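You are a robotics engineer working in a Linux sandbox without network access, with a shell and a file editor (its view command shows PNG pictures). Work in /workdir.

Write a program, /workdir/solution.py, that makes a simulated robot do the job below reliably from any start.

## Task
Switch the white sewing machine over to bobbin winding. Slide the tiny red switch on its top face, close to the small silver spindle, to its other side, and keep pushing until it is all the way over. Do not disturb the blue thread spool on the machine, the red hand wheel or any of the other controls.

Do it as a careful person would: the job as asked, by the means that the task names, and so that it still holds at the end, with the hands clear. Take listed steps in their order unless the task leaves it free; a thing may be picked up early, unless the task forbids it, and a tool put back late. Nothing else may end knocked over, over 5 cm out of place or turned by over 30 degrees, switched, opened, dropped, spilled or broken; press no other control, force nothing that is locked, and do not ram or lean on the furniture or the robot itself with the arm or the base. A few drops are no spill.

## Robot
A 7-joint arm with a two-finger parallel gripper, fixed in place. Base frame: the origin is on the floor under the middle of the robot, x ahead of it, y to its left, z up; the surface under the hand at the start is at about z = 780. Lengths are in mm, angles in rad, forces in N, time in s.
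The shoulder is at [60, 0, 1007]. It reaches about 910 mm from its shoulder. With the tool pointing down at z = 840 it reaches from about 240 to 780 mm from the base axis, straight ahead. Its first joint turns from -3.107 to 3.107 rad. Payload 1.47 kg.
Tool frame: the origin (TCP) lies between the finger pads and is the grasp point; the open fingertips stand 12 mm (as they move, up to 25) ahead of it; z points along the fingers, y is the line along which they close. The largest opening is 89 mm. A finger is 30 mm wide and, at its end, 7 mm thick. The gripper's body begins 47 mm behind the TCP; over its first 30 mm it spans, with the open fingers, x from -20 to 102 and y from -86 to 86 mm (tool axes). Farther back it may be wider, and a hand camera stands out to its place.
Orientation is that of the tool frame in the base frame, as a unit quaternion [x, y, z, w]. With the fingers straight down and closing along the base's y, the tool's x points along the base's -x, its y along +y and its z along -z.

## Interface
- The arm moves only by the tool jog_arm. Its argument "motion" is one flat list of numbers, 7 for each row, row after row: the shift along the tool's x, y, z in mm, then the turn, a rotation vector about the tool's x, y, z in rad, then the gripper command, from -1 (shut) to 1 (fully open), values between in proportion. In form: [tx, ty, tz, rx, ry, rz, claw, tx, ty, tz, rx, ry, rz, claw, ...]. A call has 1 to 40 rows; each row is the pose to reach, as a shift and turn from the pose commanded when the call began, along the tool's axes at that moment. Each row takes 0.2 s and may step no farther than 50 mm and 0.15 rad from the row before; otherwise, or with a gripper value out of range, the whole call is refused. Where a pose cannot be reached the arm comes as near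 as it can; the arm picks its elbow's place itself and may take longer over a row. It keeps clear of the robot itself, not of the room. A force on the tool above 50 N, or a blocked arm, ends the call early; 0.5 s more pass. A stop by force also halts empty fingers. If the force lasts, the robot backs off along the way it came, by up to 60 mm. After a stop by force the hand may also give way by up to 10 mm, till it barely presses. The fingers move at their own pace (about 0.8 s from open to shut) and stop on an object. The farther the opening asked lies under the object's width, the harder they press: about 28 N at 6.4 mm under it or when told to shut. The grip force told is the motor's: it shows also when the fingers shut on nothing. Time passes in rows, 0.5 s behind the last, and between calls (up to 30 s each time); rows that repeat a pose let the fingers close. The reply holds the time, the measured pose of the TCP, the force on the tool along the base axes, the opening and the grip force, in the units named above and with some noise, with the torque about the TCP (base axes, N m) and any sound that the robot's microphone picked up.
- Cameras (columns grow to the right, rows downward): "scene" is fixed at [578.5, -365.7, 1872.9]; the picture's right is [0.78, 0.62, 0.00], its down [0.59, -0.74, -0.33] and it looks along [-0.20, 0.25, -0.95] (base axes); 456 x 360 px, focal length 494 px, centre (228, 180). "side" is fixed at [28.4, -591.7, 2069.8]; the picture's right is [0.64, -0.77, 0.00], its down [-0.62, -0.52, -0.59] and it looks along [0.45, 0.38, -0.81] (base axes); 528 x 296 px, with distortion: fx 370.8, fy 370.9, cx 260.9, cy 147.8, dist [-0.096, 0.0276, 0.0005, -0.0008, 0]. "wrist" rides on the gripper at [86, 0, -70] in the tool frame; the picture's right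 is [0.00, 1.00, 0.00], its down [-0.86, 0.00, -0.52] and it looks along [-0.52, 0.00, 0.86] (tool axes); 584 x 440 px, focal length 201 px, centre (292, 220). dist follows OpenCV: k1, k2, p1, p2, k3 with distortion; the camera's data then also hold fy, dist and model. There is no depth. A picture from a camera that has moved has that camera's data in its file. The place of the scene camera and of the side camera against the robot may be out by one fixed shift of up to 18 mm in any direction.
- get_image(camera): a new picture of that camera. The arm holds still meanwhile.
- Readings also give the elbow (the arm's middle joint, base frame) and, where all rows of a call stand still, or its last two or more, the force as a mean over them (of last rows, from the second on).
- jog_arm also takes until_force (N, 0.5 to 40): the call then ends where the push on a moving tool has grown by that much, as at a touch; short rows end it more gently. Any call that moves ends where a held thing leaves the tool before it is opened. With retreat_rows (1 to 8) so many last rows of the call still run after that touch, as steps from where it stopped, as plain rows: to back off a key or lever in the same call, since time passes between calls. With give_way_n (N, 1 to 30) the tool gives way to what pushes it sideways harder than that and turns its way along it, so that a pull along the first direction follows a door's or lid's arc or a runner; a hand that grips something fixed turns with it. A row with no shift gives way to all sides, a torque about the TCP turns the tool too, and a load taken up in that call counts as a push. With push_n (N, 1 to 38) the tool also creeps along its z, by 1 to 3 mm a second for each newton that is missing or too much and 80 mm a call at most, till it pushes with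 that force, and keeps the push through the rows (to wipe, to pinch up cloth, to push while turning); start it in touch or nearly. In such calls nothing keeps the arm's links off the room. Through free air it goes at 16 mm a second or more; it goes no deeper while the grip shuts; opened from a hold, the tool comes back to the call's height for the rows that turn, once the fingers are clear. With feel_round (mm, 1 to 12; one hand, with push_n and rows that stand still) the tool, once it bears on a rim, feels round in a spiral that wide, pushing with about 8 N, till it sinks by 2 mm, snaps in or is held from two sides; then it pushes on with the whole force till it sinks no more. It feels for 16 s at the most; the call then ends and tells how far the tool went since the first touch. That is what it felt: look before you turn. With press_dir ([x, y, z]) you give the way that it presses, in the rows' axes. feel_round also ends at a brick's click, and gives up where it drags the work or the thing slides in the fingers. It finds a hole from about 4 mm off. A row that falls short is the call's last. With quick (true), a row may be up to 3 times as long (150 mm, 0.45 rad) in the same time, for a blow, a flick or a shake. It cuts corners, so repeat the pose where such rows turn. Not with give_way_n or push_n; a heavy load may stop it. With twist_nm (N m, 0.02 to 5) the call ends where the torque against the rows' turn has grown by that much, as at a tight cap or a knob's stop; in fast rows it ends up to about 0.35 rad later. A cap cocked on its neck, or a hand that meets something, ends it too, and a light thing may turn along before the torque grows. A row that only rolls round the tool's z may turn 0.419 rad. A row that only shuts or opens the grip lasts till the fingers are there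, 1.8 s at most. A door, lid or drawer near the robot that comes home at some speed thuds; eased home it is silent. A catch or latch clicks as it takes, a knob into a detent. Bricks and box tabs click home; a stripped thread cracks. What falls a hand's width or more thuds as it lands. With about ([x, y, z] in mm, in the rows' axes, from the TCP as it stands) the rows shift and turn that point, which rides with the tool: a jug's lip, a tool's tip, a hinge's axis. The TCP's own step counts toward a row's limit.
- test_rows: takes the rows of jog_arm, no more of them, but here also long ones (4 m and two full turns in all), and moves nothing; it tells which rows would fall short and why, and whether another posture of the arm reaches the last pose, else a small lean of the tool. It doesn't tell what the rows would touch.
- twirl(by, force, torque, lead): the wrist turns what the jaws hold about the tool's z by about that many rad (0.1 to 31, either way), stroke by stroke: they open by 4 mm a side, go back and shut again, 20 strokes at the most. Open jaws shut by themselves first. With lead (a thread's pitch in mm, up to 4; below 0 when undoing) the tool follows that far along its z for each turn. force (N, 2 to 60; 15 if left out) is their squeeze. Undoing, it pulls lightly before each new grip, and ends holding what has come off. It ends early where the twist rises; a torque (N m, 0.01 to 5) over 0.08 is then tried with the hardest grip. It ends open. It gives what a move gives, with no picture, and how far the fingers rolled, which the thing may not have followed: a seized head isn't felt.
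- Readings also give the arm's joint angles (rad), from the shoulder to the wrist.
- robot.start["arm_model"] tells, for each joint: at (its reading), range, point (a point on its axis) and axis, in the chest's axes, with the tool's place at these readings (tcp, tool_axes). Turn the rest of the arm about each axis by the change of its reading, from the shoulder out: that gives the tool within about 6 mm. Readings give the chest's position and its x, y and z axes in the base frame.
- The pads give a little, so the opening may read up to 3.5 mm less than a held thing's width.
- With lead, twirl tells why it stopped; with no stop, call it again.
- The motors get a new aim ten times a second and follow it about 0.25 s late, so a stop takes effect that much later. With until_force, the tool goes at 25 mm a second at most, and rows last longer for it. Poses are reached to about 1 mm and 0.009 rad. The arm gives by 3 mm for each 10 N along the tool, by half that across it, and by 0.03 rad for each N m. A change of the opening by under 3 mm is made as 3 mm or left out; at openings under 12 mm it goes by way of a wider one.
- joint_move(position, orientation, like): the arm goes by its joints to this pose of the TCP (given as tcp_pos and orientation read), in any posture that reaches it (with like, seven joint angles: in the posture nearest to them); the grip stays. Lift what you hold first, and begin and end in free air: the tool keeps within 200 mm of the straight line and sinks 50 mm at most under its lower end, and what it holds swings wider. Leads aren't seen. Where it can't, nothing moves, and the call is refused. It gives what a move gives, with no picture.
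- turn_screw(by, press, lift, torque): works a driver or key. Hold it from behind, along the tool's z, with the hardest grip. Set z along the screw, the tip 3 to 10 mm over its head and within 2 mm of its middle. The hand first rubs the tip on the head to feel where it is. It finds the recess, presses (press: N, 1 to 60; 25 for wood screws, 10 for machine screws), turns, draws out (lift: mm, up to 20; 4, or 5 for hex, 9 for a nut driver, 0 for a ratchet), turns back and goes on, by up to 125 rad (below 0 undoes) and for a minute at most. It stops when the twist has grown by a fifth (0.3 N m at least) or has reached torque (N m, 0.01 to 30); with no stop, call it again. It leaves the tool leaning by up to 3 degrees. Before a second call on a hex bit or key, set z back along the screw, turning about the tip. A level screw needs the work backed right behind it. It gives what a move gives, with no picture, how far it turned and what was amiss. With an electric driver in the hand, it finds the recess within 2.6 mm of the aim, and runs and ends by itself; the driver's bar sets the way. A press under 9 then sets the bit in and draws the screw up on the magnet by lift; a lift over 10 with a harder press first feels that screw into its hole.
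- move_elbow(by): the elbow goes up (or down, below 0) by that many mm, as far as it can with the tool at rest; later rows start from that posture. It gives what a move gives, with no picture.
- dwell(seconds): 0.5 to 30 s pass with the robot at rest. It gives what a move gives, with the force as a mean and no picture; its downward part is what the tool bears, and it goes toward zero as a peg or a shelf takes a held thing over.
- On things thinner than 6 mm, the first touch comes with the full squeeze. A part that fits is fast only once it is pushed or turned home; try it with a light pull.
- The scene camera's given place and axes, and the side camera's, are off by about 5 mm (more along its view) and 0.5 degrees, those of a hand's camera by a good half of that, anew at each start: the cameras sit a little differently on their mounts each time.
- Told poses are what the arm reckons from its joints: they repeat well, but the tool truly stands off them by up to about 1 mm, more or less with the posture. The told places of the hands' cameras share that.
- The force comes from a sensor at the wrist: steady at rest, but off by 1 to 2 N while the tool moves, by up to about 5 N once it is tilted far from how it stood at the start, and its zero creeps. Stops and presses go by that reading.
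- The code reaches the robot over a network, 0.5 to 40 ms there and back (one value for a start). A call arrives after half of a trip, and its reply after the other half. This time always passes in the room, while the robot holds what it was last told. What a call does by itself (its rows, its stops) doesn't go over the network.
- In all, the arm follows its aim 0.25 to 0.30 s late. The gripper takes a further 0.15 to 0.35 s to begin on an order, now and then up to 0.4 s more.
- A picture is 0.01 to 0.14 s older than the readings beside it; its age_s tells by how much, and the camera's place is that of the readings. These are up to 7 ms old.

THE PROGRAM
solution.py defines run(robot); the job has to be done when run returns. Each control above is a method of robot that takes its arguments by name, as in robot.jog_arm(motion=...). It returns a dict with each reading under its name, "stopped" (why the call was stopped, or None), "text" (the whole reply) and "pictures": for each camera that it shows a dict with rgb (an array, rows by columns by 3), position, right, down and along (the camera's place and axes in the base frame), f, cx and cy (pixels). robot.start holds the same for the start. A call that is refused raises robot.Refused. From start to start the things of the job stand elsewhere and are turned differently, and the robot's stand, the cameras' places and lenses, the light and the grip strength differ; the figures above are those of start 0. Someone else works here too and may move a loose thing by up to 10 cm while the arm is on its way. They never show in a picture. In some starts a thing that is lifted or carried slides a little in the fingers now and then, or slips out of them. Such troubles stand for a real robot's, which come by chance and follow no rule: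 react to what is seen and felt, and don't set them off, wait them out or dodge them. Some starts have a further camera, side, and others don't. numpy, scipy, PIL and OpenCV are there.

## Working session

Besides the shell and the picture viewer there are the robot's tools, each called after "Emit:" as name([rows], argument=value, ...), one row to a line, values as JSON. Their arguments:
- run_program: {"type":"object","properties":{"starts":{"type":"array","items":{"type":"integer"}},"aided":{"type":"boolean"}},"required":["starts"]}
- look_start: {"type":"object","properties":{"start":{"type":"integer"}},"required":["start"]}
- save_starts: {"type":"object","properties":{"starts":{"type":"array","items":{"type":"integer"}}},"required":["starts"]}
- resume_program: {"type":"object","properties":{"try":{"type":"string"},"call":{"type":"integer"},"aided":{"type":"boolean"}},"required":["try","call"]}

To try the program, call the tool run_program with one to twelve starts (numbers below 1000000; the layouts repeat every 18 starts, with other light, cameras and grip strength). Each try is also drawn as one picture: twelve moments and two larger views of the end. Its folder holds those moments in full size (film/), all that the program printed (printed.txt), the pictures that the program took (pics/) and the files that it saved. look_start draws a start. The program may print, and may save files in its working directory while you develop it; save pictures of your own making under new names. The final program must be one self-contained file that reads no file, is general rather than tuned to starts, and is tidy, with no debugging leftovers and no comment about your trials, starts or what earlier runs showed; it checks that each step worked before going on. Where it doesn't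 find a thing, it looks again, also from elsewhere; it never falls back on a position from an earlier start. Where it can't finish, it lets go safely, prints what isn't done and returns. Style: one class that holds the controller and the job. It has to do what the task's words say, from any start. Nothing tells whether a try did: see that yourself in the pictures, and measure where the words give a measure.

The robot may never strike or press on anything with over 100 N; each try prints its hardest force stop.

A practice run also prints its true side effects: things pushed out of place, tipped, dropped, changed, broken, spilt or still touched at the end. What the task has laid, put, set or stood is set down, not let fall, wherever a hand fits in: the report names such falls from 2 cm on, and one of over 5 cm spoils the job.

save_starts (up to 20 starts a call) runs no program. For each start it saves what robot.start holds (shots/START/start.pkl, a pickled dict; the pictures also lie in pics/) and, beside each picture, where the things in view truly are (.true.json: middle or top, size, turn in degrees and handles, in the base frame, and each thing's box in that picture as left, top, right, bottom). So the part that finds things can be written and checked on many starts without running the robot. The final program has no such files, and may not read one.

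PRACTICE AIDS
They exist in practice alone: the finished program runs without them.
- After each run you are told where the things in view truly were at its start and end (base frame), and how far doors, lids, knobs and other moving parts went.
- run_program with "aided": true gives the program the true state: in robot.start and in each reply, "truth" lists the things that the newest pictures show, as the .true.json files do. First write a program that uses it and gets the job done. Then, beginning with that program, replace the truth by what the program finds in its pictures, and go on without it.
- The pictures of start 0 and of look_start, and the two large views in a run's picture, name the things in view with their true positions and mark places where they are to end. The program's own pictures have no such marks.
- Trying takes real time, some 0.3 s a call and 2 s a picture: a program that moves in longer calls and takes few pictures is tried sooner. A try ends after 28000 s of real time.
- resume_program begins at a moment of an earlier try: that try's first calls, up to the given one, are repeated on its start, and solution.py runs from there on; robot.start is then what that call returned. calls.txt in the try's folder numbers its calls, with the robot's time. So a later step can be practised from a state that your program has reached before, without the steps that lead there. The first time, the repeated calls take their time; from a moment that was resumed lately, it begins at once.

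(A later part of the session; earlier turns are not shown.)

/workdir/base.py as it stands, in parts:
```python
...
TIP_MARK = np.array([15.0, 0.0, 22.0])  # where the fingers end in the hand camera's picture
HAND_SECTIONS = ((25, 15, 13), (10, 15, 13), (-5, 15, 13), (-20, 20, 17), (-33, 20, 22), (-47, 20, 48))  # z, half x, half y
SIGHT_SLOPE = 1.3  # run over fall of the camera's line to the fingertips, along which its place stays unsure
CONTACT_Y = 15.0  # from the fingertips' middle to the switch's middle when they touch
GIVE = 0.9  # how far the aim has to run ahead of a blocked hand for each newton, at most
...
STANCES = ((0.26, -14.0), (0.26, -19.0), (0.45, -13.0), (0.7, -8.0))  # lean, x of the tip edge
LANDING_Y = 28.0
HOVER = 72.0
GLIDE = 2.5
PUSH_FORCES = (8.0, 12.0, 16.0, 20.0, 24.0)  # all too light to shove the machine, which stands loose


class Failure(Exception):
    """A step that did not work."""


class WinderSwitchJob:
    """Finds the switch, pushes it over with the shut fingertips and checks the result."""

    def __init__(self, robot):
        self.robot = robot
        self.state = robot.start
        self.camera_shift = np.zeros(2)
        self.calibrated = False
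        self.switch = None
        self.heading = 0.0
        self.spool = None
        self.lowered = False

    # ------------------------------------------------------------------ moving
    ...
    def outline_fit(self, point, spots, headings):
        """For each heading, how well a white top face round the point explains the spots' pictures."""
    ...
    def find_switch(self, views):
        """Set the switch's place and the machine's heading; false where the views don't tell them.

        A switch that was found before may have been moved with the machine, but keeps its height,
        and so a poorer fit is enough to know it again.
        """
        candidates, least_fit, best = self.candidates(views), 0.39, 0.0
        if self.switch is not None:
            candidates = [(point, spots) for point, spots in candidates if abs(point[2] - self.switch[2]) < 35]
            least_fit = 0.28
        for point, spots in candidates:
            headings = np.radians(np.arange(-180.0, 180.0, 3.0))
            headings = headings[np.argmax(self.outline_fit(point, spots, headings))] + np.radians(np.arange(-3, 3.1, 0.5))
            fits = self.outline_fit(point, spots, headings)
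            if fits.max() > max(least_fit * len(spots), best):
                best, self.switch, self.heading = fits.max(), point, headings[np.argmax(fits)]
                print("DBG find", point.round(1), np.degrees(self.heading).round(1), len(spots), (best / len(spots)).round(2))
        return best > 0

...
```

```bash
cd /workdir && python3 - <<'EOF'
s=''.join(l for l in open('base.py') if 'DBG' not in l)
def rep(a,b):
    global s
    assert s.count(a)==1,(s.count(a),a)
    s=s.replace(a,b)
rep('''class Failure(Exception):
    """A step that did not work."""


''','')
s=s.replace('Failure','RuntimeError')
rep('''    """Finds the switch, pushes it over with the shut fingertips and checks the result."""
''','''    """Finds the switch, pushes it over with the shut fingertips and checks the result.

    A step that cannot be made to work raises RuntimeError with the reason.
    """
''')
rep('''HAND_SECTIONS = ((25, 15, 13), (10, 15, 13), (-5, 15, 13), (-20, 20, 17), (-33, 20, 22), (-47, 20, 48))  # z, half x, half y
''','''HAND_SECTIONS = ((25, 15, 13), (10, 15, 13), (-5, 15, 13),
                 (-20, 20, 17), (-33, 20, 22), (-47, 20, 48))  # z, half x, half y
''')
rep('''            headings = headings[np.argmax(self.outline_fit(point, spots, headings))] + np.radians(np.arange(-3, 3.1, 0.5))
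''','''            rough = headings[np.argmax(self.outline_fit(point, spots, headings))]
            headings = rough + np.radians(np.arange(-3.0, 3.1, 0.5))
''')
rep('''LANDING_Y = 28.0
HOVER = 72.0
GLIDE = 2.5
''','''LANDING_Y = 28.0  # where the fingertips come down beside the switch
HOVER = 72.0  # their height over the top face before and after, above the spool
GLIDE = 2.5  # their height over the top face while they push
''')
rep('''        raise RuntimeError(f"the switch went {travel:.0f} mm and was not felt to be at its far stop")''',
    '''        raise RuntimeError(f"it went {travel:.1f} mm and was not both felt and seen to be at its far stop")''')
open('solution.py','w').write(s)
EOF
python3 -m pyflakes solution.py 2>/dev/null; python3 -c "import solution"; awk 'length>120' solution.py; sed -n '1,60p;275,520p' solution.py
```

```text
"""Slide the bobbin winder switch of a sewing machine over to winding.

Lengths are in mm, angles in rad, forces in N. The machine's axes have their origin in
the middle of the switch: x points to the machine's back, y to its needle end, z up.
The switch slides along -y, towards the hand wheel.
"""
from itertools import combinations, product

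import cv2
import numpy as np
from scipy.spatial.transform import Rotation

UP = np.array([0.0, 0.0, 1.0])

# The machine, in its own axes.
TOP_Z = -7.0
TOP_BLOCKS = ((-30.0, 100.0, -79.0, 40.0), (-13.0, 85.0, 20.0, 265.0))  # x from, x to, y from, y to
SWITCH_APPARENT_SIZE = 17.5
SWITCH_TRAVEL = 18.0
SPOOL_RADIUS = 12.0
SPOOL_HEIGHT = 54.0

# The shut hand, in the tool's axes.
SHUT = -1.0
TIP_EDGE = np.array([15.0, 0.0, 24.6])  # the lowest edge of the fingertips when the hand leans
TIP_MARK = np.array([15.0, 0.0, 22.0])  # where the fingers end in the hand camera's picture
HAND_SECTIONS = ((25, 15, 13), (10, 15, 13), (-5, 15, 13),
                 (-20, 20, 17), (-33, 20, 22), (-47, 20, 48))  # z, half x, half y
SIGHT_SLOPE = 1.3  # run over fall of the camera's line to the fingertips, along which its place stays unsure
CONTACT_Y = 15.0  # from the fingertips' middle to the switch's middle when they touch
GIVE = 0.9  # how far the aim has to run ahead of a blocked hand for each newton, at most

# The search from afar.
SEARCH_LEAN = 0.55  # the fingers point past the bench, so that they hide none of it
SEARCH_STEP_OUT = 80.0
SEARCH_SWINGS = (0.0, 0.4, -0.35, 0.8, -0.7)  # about the base, first towards straight ahead

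# The way of working, in the machine's axes.
LOOK_LEAN = 0.26
STANDOFF = (-110.0, 0.0, 160.0)
LOOKS = ((-70.0, -55.0, 105.0), (-60.0, 55.0, 105.0), (-40.0, 0.0, 105.0))
MORE_LOOKS = ((-75.0, -90.0, 115.0), (-75.0, 90.0, 115.0))
STANCES = ((0.26, -14.0), (0.26, -19.0), (0.45, -13.0), (0.7, -8.0))  # lean, x of the tip edge
LANDING_Y = 28.0  # where the fingertips come down beside the switch
HOVER = 72.0  # their height over the top face before and after, above the spool
GLIDE = 2.5  # their height over the top face while they push
PUSH_FORCES = (8.0, 12.0, 16.0, 20.0, 24.0)  # all too light to shove the machine, which stands loose


class WinderSwitchJob:
    """Finds the switch, pushes it over with the shut fingertips and checks the result.

    A step that cannot be made to work raises RuntimeError with the reason.
    """

    def __init__(self, robot):
        self.robot = robot
        self.state = robot.start
        self.camera_shift = np.zeros(2)
        self.calibrated = False
        allowed = 0.03 * distance if spot["view"]["on_hand"] else 45.0
        return max(np.linalg.norm(offset - distance * spot["ray"]) / allowed,
                   abs(np.log(spot["angle"] * distance / SWITCH_APPARENT_SIZE)) / 0.45)

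    def candidates(self, views):
        """Points where two views or more agree on a red spot of the switch's size, with those spots."""
        found = {}
        for first, second in combinations(views, 2):
            for pair in product(first["spots"], second["spots"]):
                if abs(pair[0]["ray"] @ pair[1]["ray"]) > np.cos(0.18):
                    continue
                point = self.intersect(pair)
                if max(self.mismatch(spot, point) for spot in pair) > 1:
                    continue
                nearest = [min(view["spots"], key=lambda spot: self.mismatch(spot, point))
                           for view in views if view["spots"]]
                spots = [spot for spot in nearest if self.mismatch(spot, point) <= 1]
                found[tuple(map(id, spots))] = (self.intersect(spots), spots)
        return list(found.values())

    @staticmethod
    def top_rims():
        """Points just inside and just outside the rim of the machine's top face."""
        x, y = np.meshgrid(np.arange(-50.0, 121.0, 3.0), np.arange(-100.0, 286.0, 3.0))
        inset = np.max([np.minimum(np.minimum(x - x0, x1 - x), np.minimum(y - y0, y1 - y))
                        for x0, x1, y0, y1 in TOP_BLOCKS], axis=0)
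        points = np.stack([x, y, np.full_like(x, TOP_Z - 3)], -1)
        return points[(inset > 1) & (inset < 16)][::3], points[(inset < -1) & (inset > -16)][::3]

    def outline_fit(self, point, spots, headings):
        """For each heading, how well a white top face round the point explains the spots' pictures."""
        turns = Rotation.from_rotvec(np.outer(headings, UP)).as_matrix()
        inner, outer = (np.einsum("hij,nj->hni", turns, rim) for rim in self.top_rims())
        total = np.zeros(len(headings))
        for spot in spots:
            view = spot["view"]
            anchor = view["position"] + spot["ray"] * ((point - view["position"]) @ spot["ray"])
            layer = np.minimum(view["white"] / spot["white"], 1.0) ** 2
            total += self.sample(view, layer, anchor + inner, 0.5).mean(axis=1)
            total -= self.sample(view, layer, anchor + outer, 0.5).mean(axis=1)
        return total

    def find_switch(self, views):
        """Set the switch's place and the machine's heading; false where the views don't tell them.

        A switch that was found before may have been moved with the machine, but keeps its height,
        and so a poorer fit is enough to know it again.
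        """
        candidates, least_fit, best = self.candidates(views), 0.39, 0.0
        if self.switch is not None:
            candidates = [(point, spots) for point, spots in candidates if abs(point[2] - self.switch[2]) < 35]
            least_fit = 0.28
        for point, spots in candidates:
            headings = np.radians(np.arange(-180.0, 180.0, 3.0))
            rough = headings[np.argmax(self.outline_fit(point, spots, headings))]
            headings = rough + np.radians(np.arange(-3.0, 3.1, 0.5))
            fits = self.outline_fit(point, spots, headings)
            if fits.max() > max(least_fit * len(spots), best):
                best, self.switch, self.heading = fits.max(), point, headings[np.argmax(fits)]
        return best > 0

    def follow_switch(self, views):
        """Set the switch's place after a push; false where the views don't tell it."""
        near = [(len(spots), point) for point, spots in self.candidates(views)
                if np.linalg.norm(point - self.switch) < 1.7 * SWITCH_TRAVEL]
        if near:
            self.switch = max(near, key=lambda item: item[0])[1]
        return bool(near)

    def find_spool(self, views):
        """Set the place where the blue spool stands on the machine; false where none is seen."""
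        cells = np.array(list(product(np.arange(-32.0, 106.0, 2.0), np.arange(-80.0, 266.0, 2.0), [TOP_Z])))
        feet = self.place(cells)
        body = [(radius * np.cos(angle), radius * np.sin(angle), height) for radius, angle, height
                in product((10.0,), np.arange(8) * np.pi / 4, (9.0, 18.0, 27.0, 36.0, 43.0))]
        blueness = sum(self.sample(view, view["blue"], feet[:, None] + body, 0.0).mean(axis=1) for view in views)
        self.spool = feet[blueness > 0.95 * blueness.max()].mean(axis=0) if blueness.max() > 0.6 else None
        return self.spool is not None

    def search(self, views):
        """Find the switch from afar, looking again from other places while it isn't found, and go there."""
        start = self.robot.start
        upright = Rotation.from_quat(start["orientation"])
        home = start["tcp_pos"] - upright.apply([SEARCH_STEP_OUT, 0.0, 0.0])
        swings = [-np.copysign(1.0, home[1]) * swing for swing in SEARCH_SWINGS]
        self.switch = None
        while not self.find_switch(views):
            if not swings:
                raise RuntimeError("the switch was not found")
            self.move(Rotation.from_rotvec(swings.pop(0) * UP).apply(home),
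                      upright * Rotation.from_rotvec([0.0, -SEARCH_LEAN, 0.0]))
            views = views + [self.look(camera) for camera in start["pictures"]]
        self.go_to_standoff()

    def inspect(self, find):
        """Find the switch, by the given means, and the spool with the hand camera from close by."""
        views, found = [], False
        for offsets in (LOOKS, MORE_LOOKS):
            for position in self.place(offsets):
                self.move(position, self.machine * self.leaning(LOOK_LEAN))
                views.append(self.look())
            self.calibrated |= self.calibrate_hand_camera(views)
            found = self.calibrated and find(views)
            if found and self.find_spool(views):
                break
        return found

    def locate(self):
        """Measure the switch's place from close by; follow it if it was moved, search anew if it is lost."""
        for _ in range(4):
            expected = self.switch
            if not self.inspect(self.find_switch):
                self.move(self.place(STANDOFF))
                self.search([])
            elif np.linalg.norm(self.switch - expected) < 40:
                return
        raise RuntimeError("the switch was not found from close by")

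    # ------------------------------------------------------------------ pushing

    def stance_pose(self, stance, y, height):
        """The tool's pose with its tip edge at that y and that height over the top face."""
        lean, x = stance
        rotation = self.machine * self.leaning(lean)
        return self.place([x, y, TOP_Z + height]) - rotation.apply(TIP_EDGE), rotation

    def spool_clearance(self, stance):
        """How far the hand stays from the spool as it comes down and pushes."""
        if self.spool is None:
            return np.inf
        hand = np.array([(a * half_x, b * half_y, z) for z, half_x, half_y in HAND_SECTIONS
                         for a, b in product(np.linspace(-1, 1, 7), repeat=2)])
        way = [(LANDING_Y, height) for height in np.arange(0.0, HOVER, 5.0)]
        way += [(y, height) for y in np.arange(CONTACT_Y - SWITCH_TRAVEL - 5, LANDING_Y, 4.0)
                for height in np.arange(0.0, HOVER, 10.0)]
        poses = [self.stance_pose(stance, y, height) for y, height in way]
        points = np.vstack([position + rotation.apply(hand) for position, rotation in poses]) - self.spool
        beside = np.linalg.norm(points[:, :2], axis=1) - SPOOL_RADIUS
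        return np.maximum(beside, points[:, 2] - SPOOL_HEIGHT).min()

    def in_reach(self, stance):
        way = ((LANDING_Y, HOVER), (LANDING_Y, 0.0), (-5.0, 0.0), (0.0, HOVER))
        rows = [self.row_to(*self.stance_pose(stance, y, height)) for y, height in way]
        return "every row is in reach" in self.robot.test_rows(motion=np.ravel(rows).tolist())["text"]

    def choose_stance(self):
        """The most upright way to hold the hand that is in reach and well clear of the spool."""
        options = [(min(self.spool_clearance(stance), 12.0), stance) for stance in STANCES if self.in_reach(stance)]
        if not options:
            raise RuntimeError("the switch is out of reach")
        clearance, stance = max(options, key=lambda option: option[0])
        if clearance < 3:
            raise RuntimeError("the thread spool stands in the way")
        return stance

    def hover(self):
        """Bring the fingertips over the landing place and make sure of the switch's place; gives the stance."""
        confirmed = False
        for _ in range(4):
            stance = self.choose_stance()
            position, rotation = self.stance_pose(stance, LANDING_Y, HOVER)
            self.move(position, rotation)
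            if np.linalg.norm(self.position - position) > 4:
                continue
            spots = self.look()["spots"]
            if confirmed or any(self.mismatch(spot, self.switch) <= 1 for spot in spots):
                return stance
            expected = self.switch
            self.locate()
            confirmed = np.linalg.norm(self.switch - expected) < 2
        raise RuntimeError("the hand did not get over the switch")

    def land(self, stance):
        """Feel for the top face beside the switch and stay just over it; true if it is where expected."""
        self.lowered = True
        touched = (self.move(*self.stance_pose(stance, LANDING_Y, 20.0), step=5.0, until_force=4.0)
                   or self.move(*self.stance_pose(stance, LANDING_Y, -12.0), step=1.2, until_force=4.0))
        height = self.tip_height()
        if not touched or abs(height) > 10:
            return False
        self.shift([0.0, 0.0, GLIDE], step=2.5)
        self.shift([-SIGHT_SLOPE * height, 0.0, 0.0], step=2.5)
        return True

    def push(self, remaining, forces):
        """Push on, harder each time, till the switch has gone its way and goes no farther; true if so."""
        stop_y = CONTACT_Y - remaining
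        y = LANDING_Y
        for force in forces:
            before = y
            stopped = self.shift([0.0, stop_y - y - GIVE * force - 4.0, 0.0], step=1.2, until_force=force)
            y = self.machine.inv().apply(self.position - self.switch)[1]
            if not stopped:
                return False
            over = y < stop_y + SWITCH_TRAVEL / 2
            if over and before - y < 1.2:
                break
        return over

    def slide_switch(self):
        """Push the switch over, and again while a look afterwards shows that it isn't all the way."""
        travel = 0.0
        for attempt in range(3):
            at_stop = self.land(self.hover()) and self.push(max(SWITCH_TRAVEL - travel, 0.0), PUSH_FORCES[attempt:])
            self.rise()
            before = self.switch
            if not self.inspect(self.follow_switch):
                raise RuntimeError("the switch was not seen after the push")
            travel += self.machine.inv().apply(before - self.switch)[1]
            if at_stop and travel > SWITCH_TRAVEL - 2:
                return travel
        raise RuntimeError(f"it went {travel:.1f} mm and was not both felt and seen to be at its far stop")

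    def withdraw(self):
        self.rise()
        if self.switch is not None and np.linalg.norm(self.position - self.switch) < 190:
            self.move(self.place(STANDOFF))

    def run(self):
        troubles = (RuntimeError, self.robot.Refused)
        try:
            self.shut_fingers()
            self.search([self.analyse(picture, camera == "wrist")
                         for camera, picture in self.robot.start["pictures"].items()])
            self.locate()
            travel = self.slide_switch()
            print(f"Done: the bobbin winder switch went {travel:.1f} mm and stands at its far stop.")
        except troubles as trouble:
            print(f"Not done: the bobbin winder switch is not known to be over, because {trouble}.")
        try:
            self.withdraw()
        except troubles as trouble:
            print(f"Not done: the hand is not clear of the machine, because {trouble}.")


def run(robot):
    WinderSwitchJob(robot).run()
```

Emit:
run_program(starts=[180,1801,3602,5403,7204,9005,10806,12607,14408,16209,18010,19811])

```text
start 180: the program ran to its end; ended at 40 s after 29 calls; force stops 0; side effects: none; picture: runs/011_start180/film.png
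truly, at the start (base frame, mm): bobbin winder switch middle [549.0, -308.0, 1057.0], slid to 0.0 (shut 0.0, open 18.0); machine thread spool middle [594.0, -229.0, 1077.0], turned 159.0 degrees; stud press lever middle [375.0, 260.0, 1064.0], turned to -0.0 degrees (shut 0.0, open 42.0); sewing machine sew button middle [531.0, -70.0, 952.0], slid to -0.0 (shut 0.0, open 3.0)
truly, at the end (base frame, mm): bobbin winder switch middle [549.0, -326.0, 1057.0], slid to 18.0 (shut 0.0, open 18.0); machine thread spool middle [594.0, -229.0, 1077.0], turned 159.0 degrees; bobbin winder spindle middle [586.0, -340.0, 1052.0], turned to -0.0 degrees (shut 0.0, open 360.0); sewing machine hand wheel middle [586.0, -404.0, 990.0], turned to -0.0 degrees (shut 0.0, open 360.0); sewing machine speed dial middle [506.0, -325.0, 940.0], turned to 0.0 degrees (shut 0.0, open 100.0); sewing machine middle [586.0, -195.0, 922.0], turned -90.0 degrees; thread spool middle [810.0, -304.0, 1185.0], turned -107.0 degrees; sewing machine sew button middle [531.0, -70.0, 952.0], slid to -0.0 (shut 0.0, open 3.0); thread spool middle [807.0, -240.0, 1185.0], turned -96.0 degrees; sewing machine power switch middle [491.0, -360.0, 817.0], turned to -0.0 degrees (shut 0.0, open 18.0); ribbon reel middle [816.0, -472.0, 1167.0], turned -63.0 degrees; shirt button middle [782.0, -542.0, 1160.0], turned -101.0 degrees; shirt button middle [802.0, -129.0, 1160.0], turned -85.0 degrees; thread spool middle [849.0, -415.0, 1185.0], turned -83.0 degrees; thread spool middle [839.0, -189.0, 1185.0], turned -90.0 degrees; presser foot middle [569.0, -32.0, 904.0], slid to 13.9 (shut 0.0, open 14.0)
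truly, parts that move: bobbin winder switch slides from 0 (shut) to 18 (open) mm: 0 at the start, 0 to 18 on the way, 18 at the end; stud press lever turns from 0 (shut) to 42 (open) degrees: -0 at the start, -0 to -0 on the way, -0 at the end; sewing machine sew button slides from 0 (shut) to 3 (open) mm: -0 at the start, -0 to -0 on the way, -0 at the end; bobbin winder spindle turns from 0 (shut) to 360 (open) degrees: 0 at the start, 0 to 0 on the way, -0 at the end; sewing machine hand wheel turns from 0 (shut) to 360 (open) degrees: 0 at the start, 0 to 0 on the way, -0 at the end; sewing machine speed dial turns from 0 (shut) to 100 (open) degrees: 0 at the start, 0 to 0 on the way, 0 at the end; presser foot slides from 0 (shut) to 14 (open) mm: 13.7 at the start, 13.7 to 13.9 on the way, 13.9 at the end; sewing machine power switch turns from 0 (shut) to 18 (open) degrees: -0 at the start, -0 to -0 on the way, -0 at the end
Done: the bobbin winder switch went 18.3 mm and stands at its far stop.

start 1801: the program ran to its end; ended at 41 s after 29 calls; force stops 0; side effects: none; picture: runs/011_start1801/film.png
truly, at the start (base frame, mm): bobbin winder switch middle [549.0, -308.0, 1057.0], slid to 0.0 (shut 0.0, open 18.0); machine thread spool middle [592.0, -268.0, 1077.0], turned -36.0 degrees; bobbin winder spindle middle [586.0, -340.0, 1052.0], turned to 0.0 degrees (shut 0.0, open 360.0); sewing machine sew button middle [531.0, -70.0, 952.0], slid to -0.0 (shut 0.0, open 3.0)
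truly, at the end (base frame, mm): bobbin winder switch middle [549.0, -326.0, 1057.0], slid to 18.0 (shut 0.0, open 18.0); machine thread spool middle [592.0, -268.0, 1077.0], turned -36.0 degrees; bobbin winder spindle middle [586.0, -340.0, 1052.0], turned to -0.0 degrees (shut 0.0, open 360.0); sewing machine hand wheel middle [586.0, -404.0, 990.0], turned to -0.0 degrees (shut 0.0, open 360.0); sewing machine speed dial middle [506.0, -325.0, 940.0], turned to 0.0 degrees (shut 0.0, open 100.0); sewing machine middle [586.0, -195.0, 922.0], turned -90.0 degrees; thread spool middle [810.0, -304.0, 1185.0], turned -107.0 degrees; sewing machine sew button middle [531.0, -70.0, 952.0], slid to -0.0 (shut 0.0, open 3.0); thread spool middle [807.0, -240.0, 1185.0], turned -96.0 degrees; sewing machine power switch middle [491.0, -360.0, 817.0], turned to -0.0 degrees (shut 0.0, open 18.0); ribbon reel middle [816.0, -472.0, 1167.0], turned -63.0 degrees; shirt button middle [782.0, -542.0, 1160.0], turned -101.0 degrees; shirt button middle [802.0, -129.0, 1160.0], turned -85.0 degrees; thread spool middle [849.0, -415.0, 1185.0], turned -83.0 degrees; thread spool middle [839.0, -189.0, 1185.0], turned -90.0 degrees
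truly, parts that move: bobbin winder switch slides from 0 (shut) to 18 (open) mm: 0 at the start, 0 to 18 on the way, 18 at the end; bobbin winder spindle turns from 0 (shut) to 360 (open) degrees: 0 at the start, 0 to 0 on the way, -0 at the end; sewing machine sew button slides from 0 (shut) to 3 (open) mm: -0 at the start, -0 to -0 on the way, -0 at the end; sewing machine speed dial turns from 0 (shut) to 100 (open) degrees: 0 at the start, 0 to 0 on the way, 0 at the end; sewing machine hand wheel turns from 0 (shut) to 360 (open) degrees: 0 at the start, 0 to 0 on the way, -0 at the end; sewing machine power switch turns from 0 (shut) to 18 (open) degrees: -0 at the start, -0 to -0 on the way, -0 at the end; presser foot slides from 0 (shut) to 14 (open) mm: 13.7 at the start, 13.7 to 13.9 on the way, 13.9 at the end
Done: the bobbin winder switch went 18.1 mm and stands at its far stop.

start 3602: the program ran to its end; ended at 41 s after 29 calls; force stops 0; side effects: none; picture: runs/011_start3602/film.png
truly, at the start (base frame, mm): bobbin winder switch middle [549.0, -258.0, 1057.0], slid to 0.0 (shut 0.0, open 18.0); machine thread spool middle [636.0, -222.0, 1077.0], turned 106.0 degrees; bobbin winder spindle middle [586.0, -290.0, 1052.0], turned to 0.0 degrees (shut 0.0, open 360.0); sewing machine sew button middle [531.0, -20.0, 952.0], slid to -0.0 (shut 0.0, open 3.0); sewing machine speed dial middle [506.0, -275.0, 940.0], turned to 0.0 degrees (shut 0.0, open 100.0)
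truly, at the end (base frame, mm): bobbin winder switch middle [549.0, -276.0, 1057.0], slid to 18.0 (shut 0.0, open 18.0); machine thread spool middle [636.0, -222.0, 1077.0], turned 106.0 degrees; bobbin winder spindle middle [586.0, -290.0, 1052.0], turned to -0.0 degrees (shut 0.0, open 360.0); sewing machine hand wheel middle [586.0, -354.0, 990.0], turned to -0.0 degrees (shut 0.0, open 360.0); sewing machine speed dial middle [506.0, -275.0, 940.0], turned to 0.0 degrees (shut 0.0, open 100.0); sewing machine middle [586.0, -145.0, 922.0], turned -90.0 degrees; thread spool middle [810.0, -254.0, 1185.0], turned -107.0 degrees; sewing machine sew button middle [531.0, -20.0, 952.0], slid to -0.0 (shut 0.0, open 3.0); thread spool middle [807.0, -190.0, 1185.0], turned -96.0 degrees; sewing machine power switch middle [491.0, -310.0, 817.0], turned to -0.0 degrees (shut 0.0, open 18.0); ribbon reel middle [816.0, -422.0, 1167.0], turned -63.0 degrees; shirt button middle [782.0, -492.0, 1160.0], turned -101.0 degrees; shirt button middle [802.0, -79.0, 1160.0], turned -85.0 degrees; thread spool middle [849.0, -365.0, 1185.0], turned -83.0 degrees; thread spool middle [839.0, -139.0, 1185.0], turned -90.0 degrees; presser foot middle [569.0, 18.0, 904.0], slid to 13.9 (shut 0.0, open 14.0)
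truly, parts that move: bobbin winder switch slides from 0 (shut) to 18 (open) mm: 0 at the start, 0 to 18 on the way, 18 at the end; bobbin winder spindle turns from 0 (shut) to 360 (open) degrees: 0 at the start, 0 to 0 on the way, -0 at the end; sewing machine sew button slides from 0 (shut) to 3 (open) mm: -0 at the start, -0 to -0 on the way, -0 at the end; sewing machine speed dial turns from 0 (shut) to 100 (open) degrees: 0 at the start, 0 to 0 on the way, 0 at the end; sewing machine hand wheel turns from 0 (shut) to 360 (open) degrees: 0 at the start, 0 to 0 on the way, -0 at the end; presser foot slides from 0 (shut) to 14 (open) mm: 13.7 at the start, 13.7 to 13.9 on the way, 13.9 at the end; sewing machine power switch turns from 0 (shut) to 18 (open) degrees: -0 at the start, -0 to -0 on the way, -0 at the end
Done: the bobbin winder switch went 18.0 mm and stands at its far stop.

start 5403: the program ran to its end; ended at 42 s after 30 calls; force stops 0; side effects: none; picture: runs/011_start5403/film.png
truly, at the start (base frame, mm): bobbin winder switch middle [600.0, -258.0, 1057.0], slid to 0.0 (shut 0.0, open 18.0); machine thread spool middle [666.0, -200.0, 1077.0], turned -180.0 degrees
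truly, at the end (base frame, mm): bobbin winder switch middle [600.0, -276.0, 1057.0], slid to 18.0 (shut 0.0, open 18.0); machine thread spool middle [666.0, -200.0, 1077.0], turned -180.0 degrees; bobbin winder spindle middle [636.0, -290.0, 1052.0], turned to -0.0 degrees (shut 0.0, open 360.0); sewing machine hand wheel middle [636.0, -354.0, 990.0], turned to 0.0 degrees (shut 0.0, open 360.0); sewing machine speed dial middle [556.0, -275.0, 940.0], turned to 0.0 degrees (shut 0.0, open 100.0); sewing machine middle [636.0, -145.0, 922.0], turned -90.0 degrees; thread spool middle [860.0, -254.0, 1185.0], turned -107.0 degrees; thread spool middle [857.0, -189.0, 1185.0], turned -96.0 degrees; sewing machine sew button middle [581.0, -20.0, 952.0], slid to -0.0 (shut 0.0, open 3.0); ribbon reel middle [866.0, -421.0, 1167.0], turned -63.0 degrees; shirt button middle [833.0, -492.0, 1160.0], turned -101.0 degrees; shirt button middle [852.0, -79.0, 1160.0], turned -85.0 degrees; thread spool middle [889.0, -138.0, 1185.0], turned -90.0 degrees; presser foot middle [619.0, 18.0, 904.0], slid to 13.9 (shut 0.0, open 14.0)
truly, parts that move: bobbin winder switch slides from 0 (shut) to 18 (open) mm: 0 at the start, 0 to 18 on the way, 18 at the end; bobbin winder spindle turns from 0 (shut) to 360 (open) degrees: 0 at the start, 0 to 0 on the way, -0 at the end; sewing machine speed dial turns from 0 (shut) to 100 (open) degrees: 0 at the start, 0 to 0 on the way, 0 at the end; sewing machine hand wheel turns from 0 (shut) to 360 (open) degrees: 0 at the start, 0 to 0 on the way, 0 at the end; sewing machine sew button slides from 0 (shut) to 3 (open) mm: -0 at the start, -0 to -0 on the way, -0 at the end; presser foot slides from 0 (shut) to 14 (open) mm: 13.7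 at the start, 13.7 to 13.9 on the way, 13.9 at the end; sewing machine power switch turns from 0 (shut) to 18 (open) degrees: -0 at the start, -0 to -0 on the way, -0 at the end
Done: the bobbin winder switch went 17.6 mm and stands at its far stop.

start 7204: the program ran to its end; ended at 43 s after 30 calls; force stops 0; side effects: none; picture: runs/011_start7204/film.png
truly, at the start (base frame, mm): bobbin winder switch middle [549.0, -308.0, 1057.0], slid to 0.0 (shut 0.0, open 18.0); machine thread spool middle [616.0, -250.0, 1077.0], turned 180.0 degrees; stud press lever middle [375.0, 260.0, 1064.0], turned to -0.0 degrees (shut 0.0, open 42.0); sewing machine sew button middle [531.0, -70.0, 952.0], slid to -0.0 (shut 0.0, open 3.0)
truly, at the end (base frame, mm): bobbin winder switch middle [549.0, -326.0, 1057.0], slid to 18.0 (shut 0.0, open 18.0); machine thread spool middle [616.0, -250.0, 1077.0], turned 180.0 degrees; bobbin winder spindle middle [586.0, -340.0, 1052.0], turned to -0.0 degrees (shut 0.0, open 360.0); sewing machine hand wheel middle [586.0, -404.0, 990.0], turned to -0.0 degrees (shut 0.0, open 360.0); sewing machine speed dial middle [506.0, -325.0, 940.0], turned to 0.0 degrees (shut 0.0, open 100.0); sewing machine middle [586.0, -195.0, 922.0], turned -90.0 degrees; thread spool middle [810.0, -304.0, 1185.0], turned -107.0 degrees; sewing machine sew button middle [531.0, -70.0, 952.0], slid to -0.0 (shut 0.0, open 3.0); thread spool middle [807.0, -240.0, 1185.0], turned -96.0 degrees; sewing machine power switch middle [491.0, -360.0, 817.0], turned to -0.0 degrees (shut 0.0, open 18.0); ribbon reel middle [816.0, -472.0, 1167.0], turned -63.0 degrees; shirt button middle [782.0, -542.0, 1160.0], turned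 -101.0 degrees; shirt button middle [802.0, -129.0, 1160.0], turned -85.0 degrees; thread spool middle [849.0, -415.0, 1185.0], turned -83.0 degrees; thread spool middle [839.0, -189.0, 1185.0], turned -90.0 degrees; presser foot middle [569.0, -32.0, 904.0], slid to 13.9 (shut 0.0, open 14.0)
truly, parts that move: bobbin winder switch slides from 0 (shut) to 18 (open) mm: 0 at the start, 0 to 18 on the way, 18 at the end; stud press lever turns from 0 (shut) to 42 (open) degrees: -0 at the start, -0 to -0 on the way, -0 at the end; sewing machine sew button slides from 0 (shut) to 3 (open) mm: -0 at the start, -0 to -0 on the way, -0 at the end; bobbin winder spindle turns from 0 (shut) to 360 (open) degrees: 0 at the start, 0 to 0 on the way, -0 at the end; sewing machine speed dial turns from 0 (shut) to 100 (open) degrees: 0 at the start, 0 to 0 on the way, 0 at the end; sewing machine hand wheel turns from 0 (shut) to 360 (open) degrees: 0 at the start, 0 to 0 on the way, -0 at the end; presser foot slides from 0 (shut) to 14 (open) mm: 13.7 at the start, 13.7 to 13.9 on the way, 13.9 at the end; sewing machine power switch turns from 0 (shut) to 18 (open) degrees: -0 at the start, -0 to -0 on the way, -0 at the end
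Done: the bobbin winder switch went 18.2 mm and stands at its far stop.

start 9005: the program ran to its end; ended at 48 s after 30 calls; force stops 0; side effects: none; picture: runs/011_start9005/film.png
truly, at the start (base frame, mm): bobbin winder switch middle [599.0, -308.0, 1057.0], slid to 0.0 (shut 0.0, open 18.0); machine thread spool middle [666.0, -250.0, 1077.0], turned 180.0 degrees; stud press lever middle [425.0, 260.0, 1064.0], turned to -0.0 degrees (shut 0.0, open 42.0)
truly, at the end (base frame, mm): bobbin winder switch middle [599.0, -326.0, 1057.0], slid to 18.0 (shut 0.0, open 18.0); machine thread spool middle [666.0, -250.0, 1077.0], turned 180.0 degrees; bobbin winder spindle middle [636.0, -340.0, 1052.0], turned to -0.0 degrees (shut 0.0, open 360.0); sewing machine hand wheel middle [636.0, -404.0, 990.0], turned to -0.0 degrees (shut 0.0, open 360.0); sewing machine speed dial middle [556.0, -325.0, 940.0], turned to 0.0 degrees (shut 0.0, open 100.0); sewing machine middle [636.0, -195.0, 922.0], turned -90.0 degrees; thread spool middle [860.0, -304.0, 1185.0], turned -107.0 degrees; sewing machine sew button middle [581.0, -70.0, 952.0], slid to -0.0 (shut 0.0, open 3.0); thread spool middle [857.0, -240.0, 1185.0], turned -96.0 degrees; ribbon reel middle [866.0, -472.0, 1167.0], turned -63.0 degrees; shirt button middle [832.0, -542.0, 1160.0], turned -101.0 degrees; shirt button middle [852.0, -129.0, 1160.0], turned -85.0 degrees; thread spool middle [899.0, -415.0, 1185.0], turned -83.0 degrees; thread spool middle [889.0, -189.0, 1185.0], turned -90.0 degrees
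truly, parts that move: bobbin winder switch slides from 0 (shut) to 18 (open) mm: 0 at the start, 0 to 18 on the way, 18 at the end; stud press lever turns from 0 (shut) to 42 (open) degrees: -0 at the start, -0 to -0 on the way, -0 at the end; bobbin winder spindle turns from 0 (shut) to 360 (open) degrees: 0 at the start, 0 to 0 on the way, -0 at the end; sewing machine hand wheel turns from 0 (shut) to 360 (open) degrees: 0 at the start, 0 to 0 on the way, -0 at the end; sewing machine speed dial turns from 0 (shut) to 100 (open) degrees: 0 at the start, 0 to 0 on the way, 0 at the end; sewing machine sew button slides from 0 (shut) to 3 (open) mm: -0 at the start, -0 to -0 on the way, -0 at the end; presser foot slides from 0 (shut) to 14 (open) mm: 13.7 at the start, 13.7 to 13.9 on the way, 13.9 at the end; sewing machine power switch turns from 0 (shut) to 18 (open) degrees: -0 at the start, -0 to -0 on the way, -0 at the end
Done: the bobbin winder switch went 17.9 mm and stands at its far stop.

start 10806: the program ran to its end; ended at 46 s after 30 calls; force stops 0; side effects: none; picture: runs/011_start10806/film.png
truly, at the start (base frame, mm): bobbin winder switch middle [549.0, -358.0, 1057.0], slid to 0.0 (shut 0.0, open 18.0); machine thread spool middle [616.0, -300.0, 1077.0], turned 180.0 degrees; stud press lever middle [375.0, 210.0, 1064.0], turned to -0.0 degrees (shut 0.0, open 42.0); stud press ram middle [421.0, 210.0, 904.0], slid to -0.0 (shut 0.0, open 44.0); sewing machine sew button middle [531.0, -120.0, 952.0], slid to -0.0 (shut 0.0, open 3.0)
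truly, at the end (base frame, mm): bobbin winder switch middle [549.0, -376.0, 1057.0], slid to 18.0 (shut 0.0, open 18.0); machine thread spool middle [616.0, -300.0, 1077.0], turned 180.0 degrees; bobbin winder spindle middle [586.0, -390.0, 1052.0], turned to -0.0 degrees (shut 0.0, open 360.0); sewing machine hand wheel middle [586.0, -454.0, 990.0], turned to -0.0 degrees (shut 0.0, open 360.0); sewing machine speed dial middle [506.0, -375.0, 940.0], turned to 0.0 degrees (shut 0.0, open 100.0); sewing machine middle [586.0, -245.0, 922.0], turned -90.0 degrees; thread spool middle [810.0, -354.0, 1185.0], turned -107.0 degrees; sewing machine sew button middle [531.0, -120.0, 952.0], slid to -0.0 (shut 0.0, open 3.0); thread spool middle [807.0, -290.0, 1185.0], turned -96.0 degrees; sewing machine power switch middle [491.0, -410.0, 817.0], turned to -0.0 degrees (shut 0.0, open 18.0); ribbon reel middle [816.0, -522.0, 1167.0], turned -63.0 degrees; shirt button middle [782.0, -592.0, 1160.0], turned -101.0 degrees; shirt button middle [802.0, -179.0, 1160.0], turned -85.0 degrees; thread spool middle [839.0, -239.0, 1185.0], turned -90.0 degrees
truly, parts that move: bobbin winder switch slides from 0 (shut) to 18 (open) mm: 0 at the start, 0 to 18 on the way, 18 at the end; stud press lever turns from 0 (shut) to 42 (open) degrees: -0 at the start, -0 to -0 on the way, -0 at the end; stud press ram slides from 0 (shut) to 44 (open) mm: -0 at the start, -0 to -0 on the way, -0 at the end; sewing machine sew button slides from 0 (shut) to 3 (open) mm: -0 at the start, -0 to -0 on the way, -0 at the end; bobbin winder spindle turns from 0 (shut) to 360 (open) degrees: 0 at the start, 0 to 0 on the way, -0 at the end; sewing machine speed dial turns from 0 (shut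) to 100 (open) degrees: 0 at the start, 0 to 0 on the way, 0 at the end; sewing machine hand wheel turns from 0 (shut) to 360 (open) degrees: 0 at the start, 0 to 0 on the way, -0 at the end; presser foot slides from 0 (shut) to 14 (open) mm: 13.7 at the start, 13.7 to 13.9 on the way, 13.9 at the end
Done: the bobbin winder switch went 18.1 mm and stands at its far stop.

start 12607: the program ran to its end; ended at 44 s after 29 calls; force stops 0; side effects: none; picture: runs/011_start12607/film.png
truly, at the start (base frame, mm): bobbin winder switch middle [599.0, -258.0, 1057.0], slid to 0.0 (shut 0.0, open 18.0); machine thread spool middle [666.0, -200.0, 1077.0], turned 180.0 degrees; stud press lever middle [425.0, 310.0, 1064.0], turned to -0.0 degrees (shut 0.0, open 42.0)
truly, at the end (base frame, mm): bobbin winder switch middle [599.0, -276.0, 1057.0], slid to 18.0 (shut 0.0, open 18.0); machine thread spool middle [666.0, -200.0, 1077.0], turned 180.0 degrees; bobbin winder spindle middle [636.0, -290.0, 1052.0], turned to -0.0 degrees (shut 0.0, open 360.0); sewing machine hand wheel middle [636.0, -354.0, 990.0], turned to 0.0 degrees (shut 0.0, open 360.0); sewing machine speed dial middle [556.0, -275.0, 940.0], turned to 0.0 degrees (shut 0.0, open 100.0); sewing machine middle [636.0, -145.0, 922.0], turned -90.0 degrees; thread spool middle [860.0, -254.0, 1185.0], turned -107.0 degrees; sewing machine sew button middle [581.0, -20.0, 952.0], slid to -0.0 (shut 0.0, open 3.0); thread spool middle [857.0, -190.0, 1185.0], turned -96.0 degrees; ribbon reel middle [866.0, -422.0, 1167.0], turned -63.0 degrees; shirt button middle [832.0, -492.0, 1160.0], turned -101.0 degrees; shirt button middle [852.0, -79.0, 1160.0], turned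 -85.0 degrees; thread spool middle [899.0, -365.0, 1185.0], turned -83.0 degrees; thread spool middle [889.0, -139.0, 1185.0], turned -90.0 degrees; presser foot middle [619.0, 18.0, 904.0], slid to 13.9 (shut 0.0, open 14.0)
truly, parts that move: bobbin winder switch slides from 0 (shut) to 18 (open) mm: 0 at the start, 0 to 18 on the way, 18 at the end; stud press lever turns from 0 (shut) to 42 (open) degrees: -0 at the start, -0 to -0 on the way, -0 at the end; bobbin winder spindle turns from 0 (shut) to 360 (open) degrees: 0 at the start, 0 to 0 on the way, -0 at the end; sewing machine speed dial turns from 0 (shut) to 100 (open) degrees: 0 at the start, 0 to 0 on the way, 0 at the end; sewing machine hand wheel turns from 0 (shut) to 360 (open) degrees: 0 at the start, 0 to 0 on the way, 0 at the end; sewing machine sew button slides from 0 (shut) to 3 (open) mm: -0 at the start, -0 to -0 on the way, -0 at the end; presser foot slides from 0 (shut) to 14 (open) mm: 13.7 at the start, 13.7 to 13.9 on the way, 13.9 at the end; sewing machine power switch turns from 0 (shut) to 18 (open) degrees: -0 at the start, -0 to -0 on the way, -0 at the end
Done: the bobbin winder switch went 18.2 mm and stands at its far stop.

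start 14408: the program ran to its end; ended at 44 s after 29 calls; force stops 0; side effects: none; picture: runs/011_start14408/film.png
truly, at the start (base frame, mm): bobbin winder switch middle [549.0, -308.0, 1057.0], slid to 0.0 (shut 0.0, open 18.0); machine thread spool middle [616.0, -250.0, 1077.0], turned 180.0 degrees; stud press lever middle [375.0, 260.0, 1064.0], turned to -0.0 degrees (shut 0.0, open 42.0); sewing machine sew button middle [531.0, -70.0, 952.0], slid to -0.0 (shut 0.0, open 3.0); stud press ram middle [421.0, 260.0, 904.0], slid to -0.0 (shut 0.0, open 44.0)
truly, at the end (base frame, mm): bobbin winder switch middle [549.0, -326.0, 1057.0], slid to 18.0 (shut 0.0, open 18.0); machine thread spool middle [616.0, -250.0, 1077.0], turned 180.0 degrees; bobbin winder spindle middle [586.0, -340.0, 1052.0], turned to -0.0 degrees (shut 0.0, open 360.0); sewing machine hand wheel middle [586.0, -404.0, 990.0], turned to -0.0 degrees (shut 0.0, open 360.0); sewing machine speed dial middle [506.0, -325.0, 940.0], turned to 0.0 degrees (shut 0.0, open 100.0); sewing machine middle [586.0, -195.0, 922.0], turned -90.0 degrees; thread spool middle [810.0, -304.0, 1185.0], turned -107.0 degrees; sewing machine sew button middle [531.0, -70.0, 952.0], slid to -0.0 (shut 0.0, open 3.0); thread spool middle [807.0, -240.0, 1185.0], turned -96.0 degrees; ribbon reel middle [816.0, -472.0, 1167.0], turned -63.0 degrees; shirt button middle [782.0, -542.0, 1160.0], turned -101.0 degrees; shirt button middle [802.0, -129.0, 1160.0], turned -85.0 degrees; thread spool middle [849.0, -415.0, 1185.0], turned -83.0 degrees; thread spool middle [839.0, -189.0, 1185.0], turned -90.0 degrees; presser foot middle [569.0, -32.0, 904.0], slid to 13.9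 (shut 0.0, open 14.0)
truly, parts that move: bobbin winder switch slides from 0 (shut) to 18 (open) mm: 0 at the start, 0 to 18 on the way, 18 at the end; stud press lever turns from 0 (shut) to 42 (open) degrees: -0 at the start, -0 to -0 on the way, -0 at the end; sewing machine sew button slides from 0 (shut) to 3 (open) mm: -0 at the start, -0 to -0 on the way, -0 at the end; stud press ram slides from 0 (shut) to 44 (open) mm: -0 at the start, -0 to -0 on the way, -0 at the end; bobbin winder spindle turns from 0 (shut) to 360 (open) degrees: 0 at the start, 0 to 0 on the way, -0 at the end; sewing machine hand wheel turns from 0 (shut) to 360 (open) degrees: 0 at the start, 0 to 0 on the way, -0 at the end; sewing machine speed dial turns from 0 (shut) to 100 (open) degrees: 0 at the start, 0 to 0 on the way, 0 at the end; presser foot slides from 0 (shut) to 14 (open) mm: 13.7 at the start, 13.7 to 13.9 on the way, 13.9 at the end
Done: the bobbin winder switch went 18.4 mm and stands at its far stop.

start 16209: the program ran to its end; ended at 44 s after 29 calls; force stops 0; side effects: none; picture: runs/011_start16209/film.png
truly, at the start (base frame, mm): bobbin winder switch middle [600.0, -308.0, 1057.0], slid to 0.0 (shut 0.0, open 18.0); machine thread spool middle [666.0, -250.0, 1077.0], turned -180.0 degrees; stud press lever middle [425.0, 260.0, 1064.0], turned to -0.0 degrees (shut 0.0, open 42.0); sewing machine sew button middle [581.0, -70.0, 952.0], slid to -0.0 (shut 0.0, open 3.0)
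truly, at the end (base frame, mm): bobbin winder switch middle [600.0, -326.0, 1057.0], slid to 18.0 (shut 0.0, open 18.0); machine thread spool middle [666.0, -250.0, 1077.0], turned -180.0 degrees; bobbin winder spindle middle [636.0, -340.0, 1052.0], turned to -0.0 degrees (shut 0.0, open 360.0); sewing machine hand wheel middle [636.0, -404.0, 990.0], turned to -0.0 degrees (shut 0.0, open 360.0); sewing machine speed dial middle [556.0, -325.0, 940.0], turned to 0.0 degrees (shut 0.0, open 100.0); sewing machine middle [636.0, -195.0, 922.0], turned -90.0 degrees; thread spool middle [860.0, -304.0, 1185.0], turned -107.0 degrees; thread spool middle [857.0, -239.0, 1185.0], turned -96.0 degrees; sewing machine sew button middle [581.0, -70.0, 952.0], slid to -0.0 (shut 0.0, open 3.0); ribbon reel middle [866.0, -471.0, 1167.0], turned -63.0 degrees; shirt button middle [833.0, -542.0, 1160.0], turned -101.0 degrees; shirt button middle [852.0, -129.0, 1160.0], turned -85.0 degrees; thread spool middle [900.0, -415.0, 1185.0], turned -83.0 degrees; thread spool middle [889.0, -188.0, 1185.0], turned -90.0 degrees
truly, parts that move: bobbin winder switch slides from 0 (shut) to 18 (open) mm: 0 at the start, 0 to 18 on the way, 18 at the end; stud press lever turns from 0 (shut) to 42 (open) degrees: -0 at the start, -0 to -0 on the way, -0 at the end; sewing machine sew button slides from 0 (shut) to 3 (open) mm: -0 at the start, -0 to -0 on the way, -0 at the end; bobbin winder spindle turns from 0 (shut) to 360 (open) degrees: 0 at the start, 0 to 0 on the way, -0 at the end; sewing machine speed dial turns from 0 (shut) to 100 (open) degrees: 0 at the start, 0 to 0 on the way, 0 at the end; sewing machine hand wheel turns from 0 (shut) to 360 (open) degrees: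 0 at the start, 0 to 0 on the way, -0 at the end; presser foot slides from 0 (shut) to 14 (open) mm: 13.7 at the start, 13.7 to 13.9 on the way, 13.9 at the end; sewing machine power switch turns from 0 (shut) to 18 (open) degrees: -0 at the start, -0 to -0 on the way, -0 at the end
Done: the bobbin winder switch went 18.2 mm and stands at its far stop.

start 18010: the program ran to its end; ended at 39 s after 29 calls; force stops 0; side effects: none; picture: runs/011_start18010/film.png
truly, at the start (base frame, mm): bobbin winder switch middle [549.0, -358.0, 1057.0], slid to 0.0 (shut 0.0, open 18.0); machine thread spool middle [616.0, -300.0, 1077.0], turned 180.0 degrees; bobbin winder spindle middle [586.0, -390.0, 1052.0], turned to 0.0 degrees (shut 0.0, open 360.0); sewing machine speed dial middle [506.0, -375.0, 940.0], turned to 0.0 degrees (shut 0.0, open 100.0)
truly, at the end (base frame, mm): bobbin winder switch middle [549.0, -376.0, 1057.0], slid to 17.9 (shut 0.0, open 18.0); machine thread spool middle [616.0, -300.0, 1077.0], turned 180.0 degrees; bobbin winder spindle middle [586.0, -390.0, 1052.0], turned to -0.0 degrees (shut 0.0, open 360.0); sewing machine hand wheel middle [586.0, -454.0, 990.0], turned to -0.0 degrees (shut 0.0, open 360.0); sewing machine speed dial middle [506.0, -375.0, 940.0], turned to 0.0 degrees (shut 0.0, open 100.0); sewing machine middle [586.0, -245.0, 922.0], turned -90.0 degrees; thread spool middle [810.0, -354.0, 1185.0], turned -107.0 degrees; sewing machine sew button middle [531.0, -120.0, 952.0], slid to -0.0 (shut 0.0, open 3.0); thread spool middle [807.0, -290.0, 1185.0], turned -96.0 degrees; sewing machine power switch middle [491.0, -410.0, 817.0], turned to -0.0 degrees (shut 0.0,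 open 18.0); ribbon reel middle [816.0, -522.0, 1167.0], turned -63.0 degrees; shirt button middle [782.0, -592.0, 1160.0], turned -101.0 degrees; shirt button middle [802.0, -179.0, 1160.0], turned -85.0 degrees; thread spool middle [849.0, -465.0, 1185.0], turned -83.0 degrees; thread spool middle [839.0, -239.0, 1185.0], turned -90.0 degrees; presser foot middle [569.0, -82.0, 904.0], slid to 13.9 (shut 0.0, open 14.0)
truly, parts that move: bobbin winder switch slides from 0 (shut) to 18 (open) mm: 0 at the start, 0 to 18 on the way, 17.9 at the end; bobbin winder spindle turns from 0 (shut) to 360 (open) degrees: 0 at the start, 0 to 0 on the way, -0 at the end; sewing machine speed dial turns from 0 (shut) to 100 (open) degrees: 0 at the start, 0 to 0 on the way, 0 at the end; sewing machine hand wheel turns from 0 (shut) to 360 (open) degrees: 0 at the start, 0 to 0 on the way, -0 at the end; sewing machine sew button slides from 0 (shut) to 3 (open) mm: -0 at the start, -0 to -0 on the way, -0 at the end; presser foot slides from 0 (shut) to 14 (open) mm: 13.7 at the start, 13.7 to 13.9 on the way, 13.9 at the end; sewing machine power switch turns from 0 (shut) to 18 (open) degrees: -0 at the start, -0 to -0 on the way, -0 at the end
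Done: the bobbin winder switch went 17.6 mm and stands at its far stop.

start 19811: the program ran to its end; ended at 38 s after 29 calls; force stops 0; side effects: none; picture: runs/011_start19811/film.png
truly, at the start (base frame, mm): bobbin winder switch middle [599.0, -308.0, 1057.0], slid to 0.0 (shut 0.0, open 18.0); machine thread spool middle [666.0, -250.0, 1077.0], turned 180.0 degrees; stud press lever middle [425.0, 260.0, 1064.0], turned to -0.0 degrees (shut 0.0, open 42.0); sewing machine sew button middle [581.0, -70.0, 952.0], slid to -0.0 (shut 0.0, open 3.0)
truly, at the end (base frame, mm): bobbin winder switch middle [599.0, -326.0, 1057.0], slid to 18.0 (shut 0.0, open 18.0); machine thread spool middle [666.0, -250.0, 1077.0], turned 180.0 degrees; bobbin winder spindle middle [636.0, -340.0, 1052.0], turned to 0.0 degrees (shut 0.0, open 360.0); sewing machine hand wheel middle [636.0, -404.0, 990.0], turned to -0.0 degrees (shut 0.0, open 360.0); sewing machine speed dial middle [556.0, -325.0, 940.0], turned to 0.0 degrees (shut 0.0, open 100.0); sewing machine middle [636.0, -195.0, 922.0], turned -90.0 degrees; thread spool middle [860.0, -304.0, 1185.0], turned -107.0 degrees; thread spool middle [857.0, -240.0, 1185.0], turned -96.0 degrees; sewing machine sew button middle [581.0, -70.0, 952.0], slid to -0.0 (shut 0.0, open 3.0); sewing machine power switch middle [541.0, -360.0, 817.0], turned to -0.0 degrees (shut 0.0, open 18.0); ribbon reel middle [866.0, -472.0, 1167.0], turned -63.0 degrees; shirt button middle [832.0, -542.0, 1160.0], turned -101.0 degrees; shirt button middle [852.0, -129.0, 1160.0], turned -85.0 degrees; thread spool middle [899.0, -415.0, 1185.0], turned -83.0 degrees; thread spool middle [889.0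, -189.0, 1185.0], turned -90.0 degrees; presser foot middle [619.0, -32.0, 904.0], slid to 13.9 (shut 0.0, open 14.0)
truly, parts that move: bobbin winder switch slides from 0 (shut) to 18 (open) mm: 0 at the start, 0 to 18 on the way, 18 at the end; stud press lever turns from 0 (shut) to 42 (open) degrees: -0 at the start, -0 to -0 on the way, -0 at the end; sewing machine sew button slides from 0 (shut) to 3 (open) mm: -0 at the start, -0 to -0 on the way, -0 at the end; bobbin winder spindle turns from 0 (shut) to 360 (open) degrees: 0 at the start, 0 to 0 on the way, 0 at the end; sewing machine speed dial turns from 0 (shut) to 100 (open) degrees: 0 at the start, 0 to 0 on the way, 0 at the end; sewing machine power switch turns from 0 (shut) to 18 (open) degrees: -0 at the start, -0 to -0 on the way, -0 at the end; presser foot slides from 0 (shut) to 14 (open) mm: 13.7 at the start, 13.7 to 13.9 on the way, 13.9 at the end; sewing machine hand wheel turns from 0 (shut) to 360 (open) degrees: 0 at the start, 0 to 0 on the way, -0 at the end
Done: the bobbin winder switch went 18.3 mm and stands at its far stop.
```

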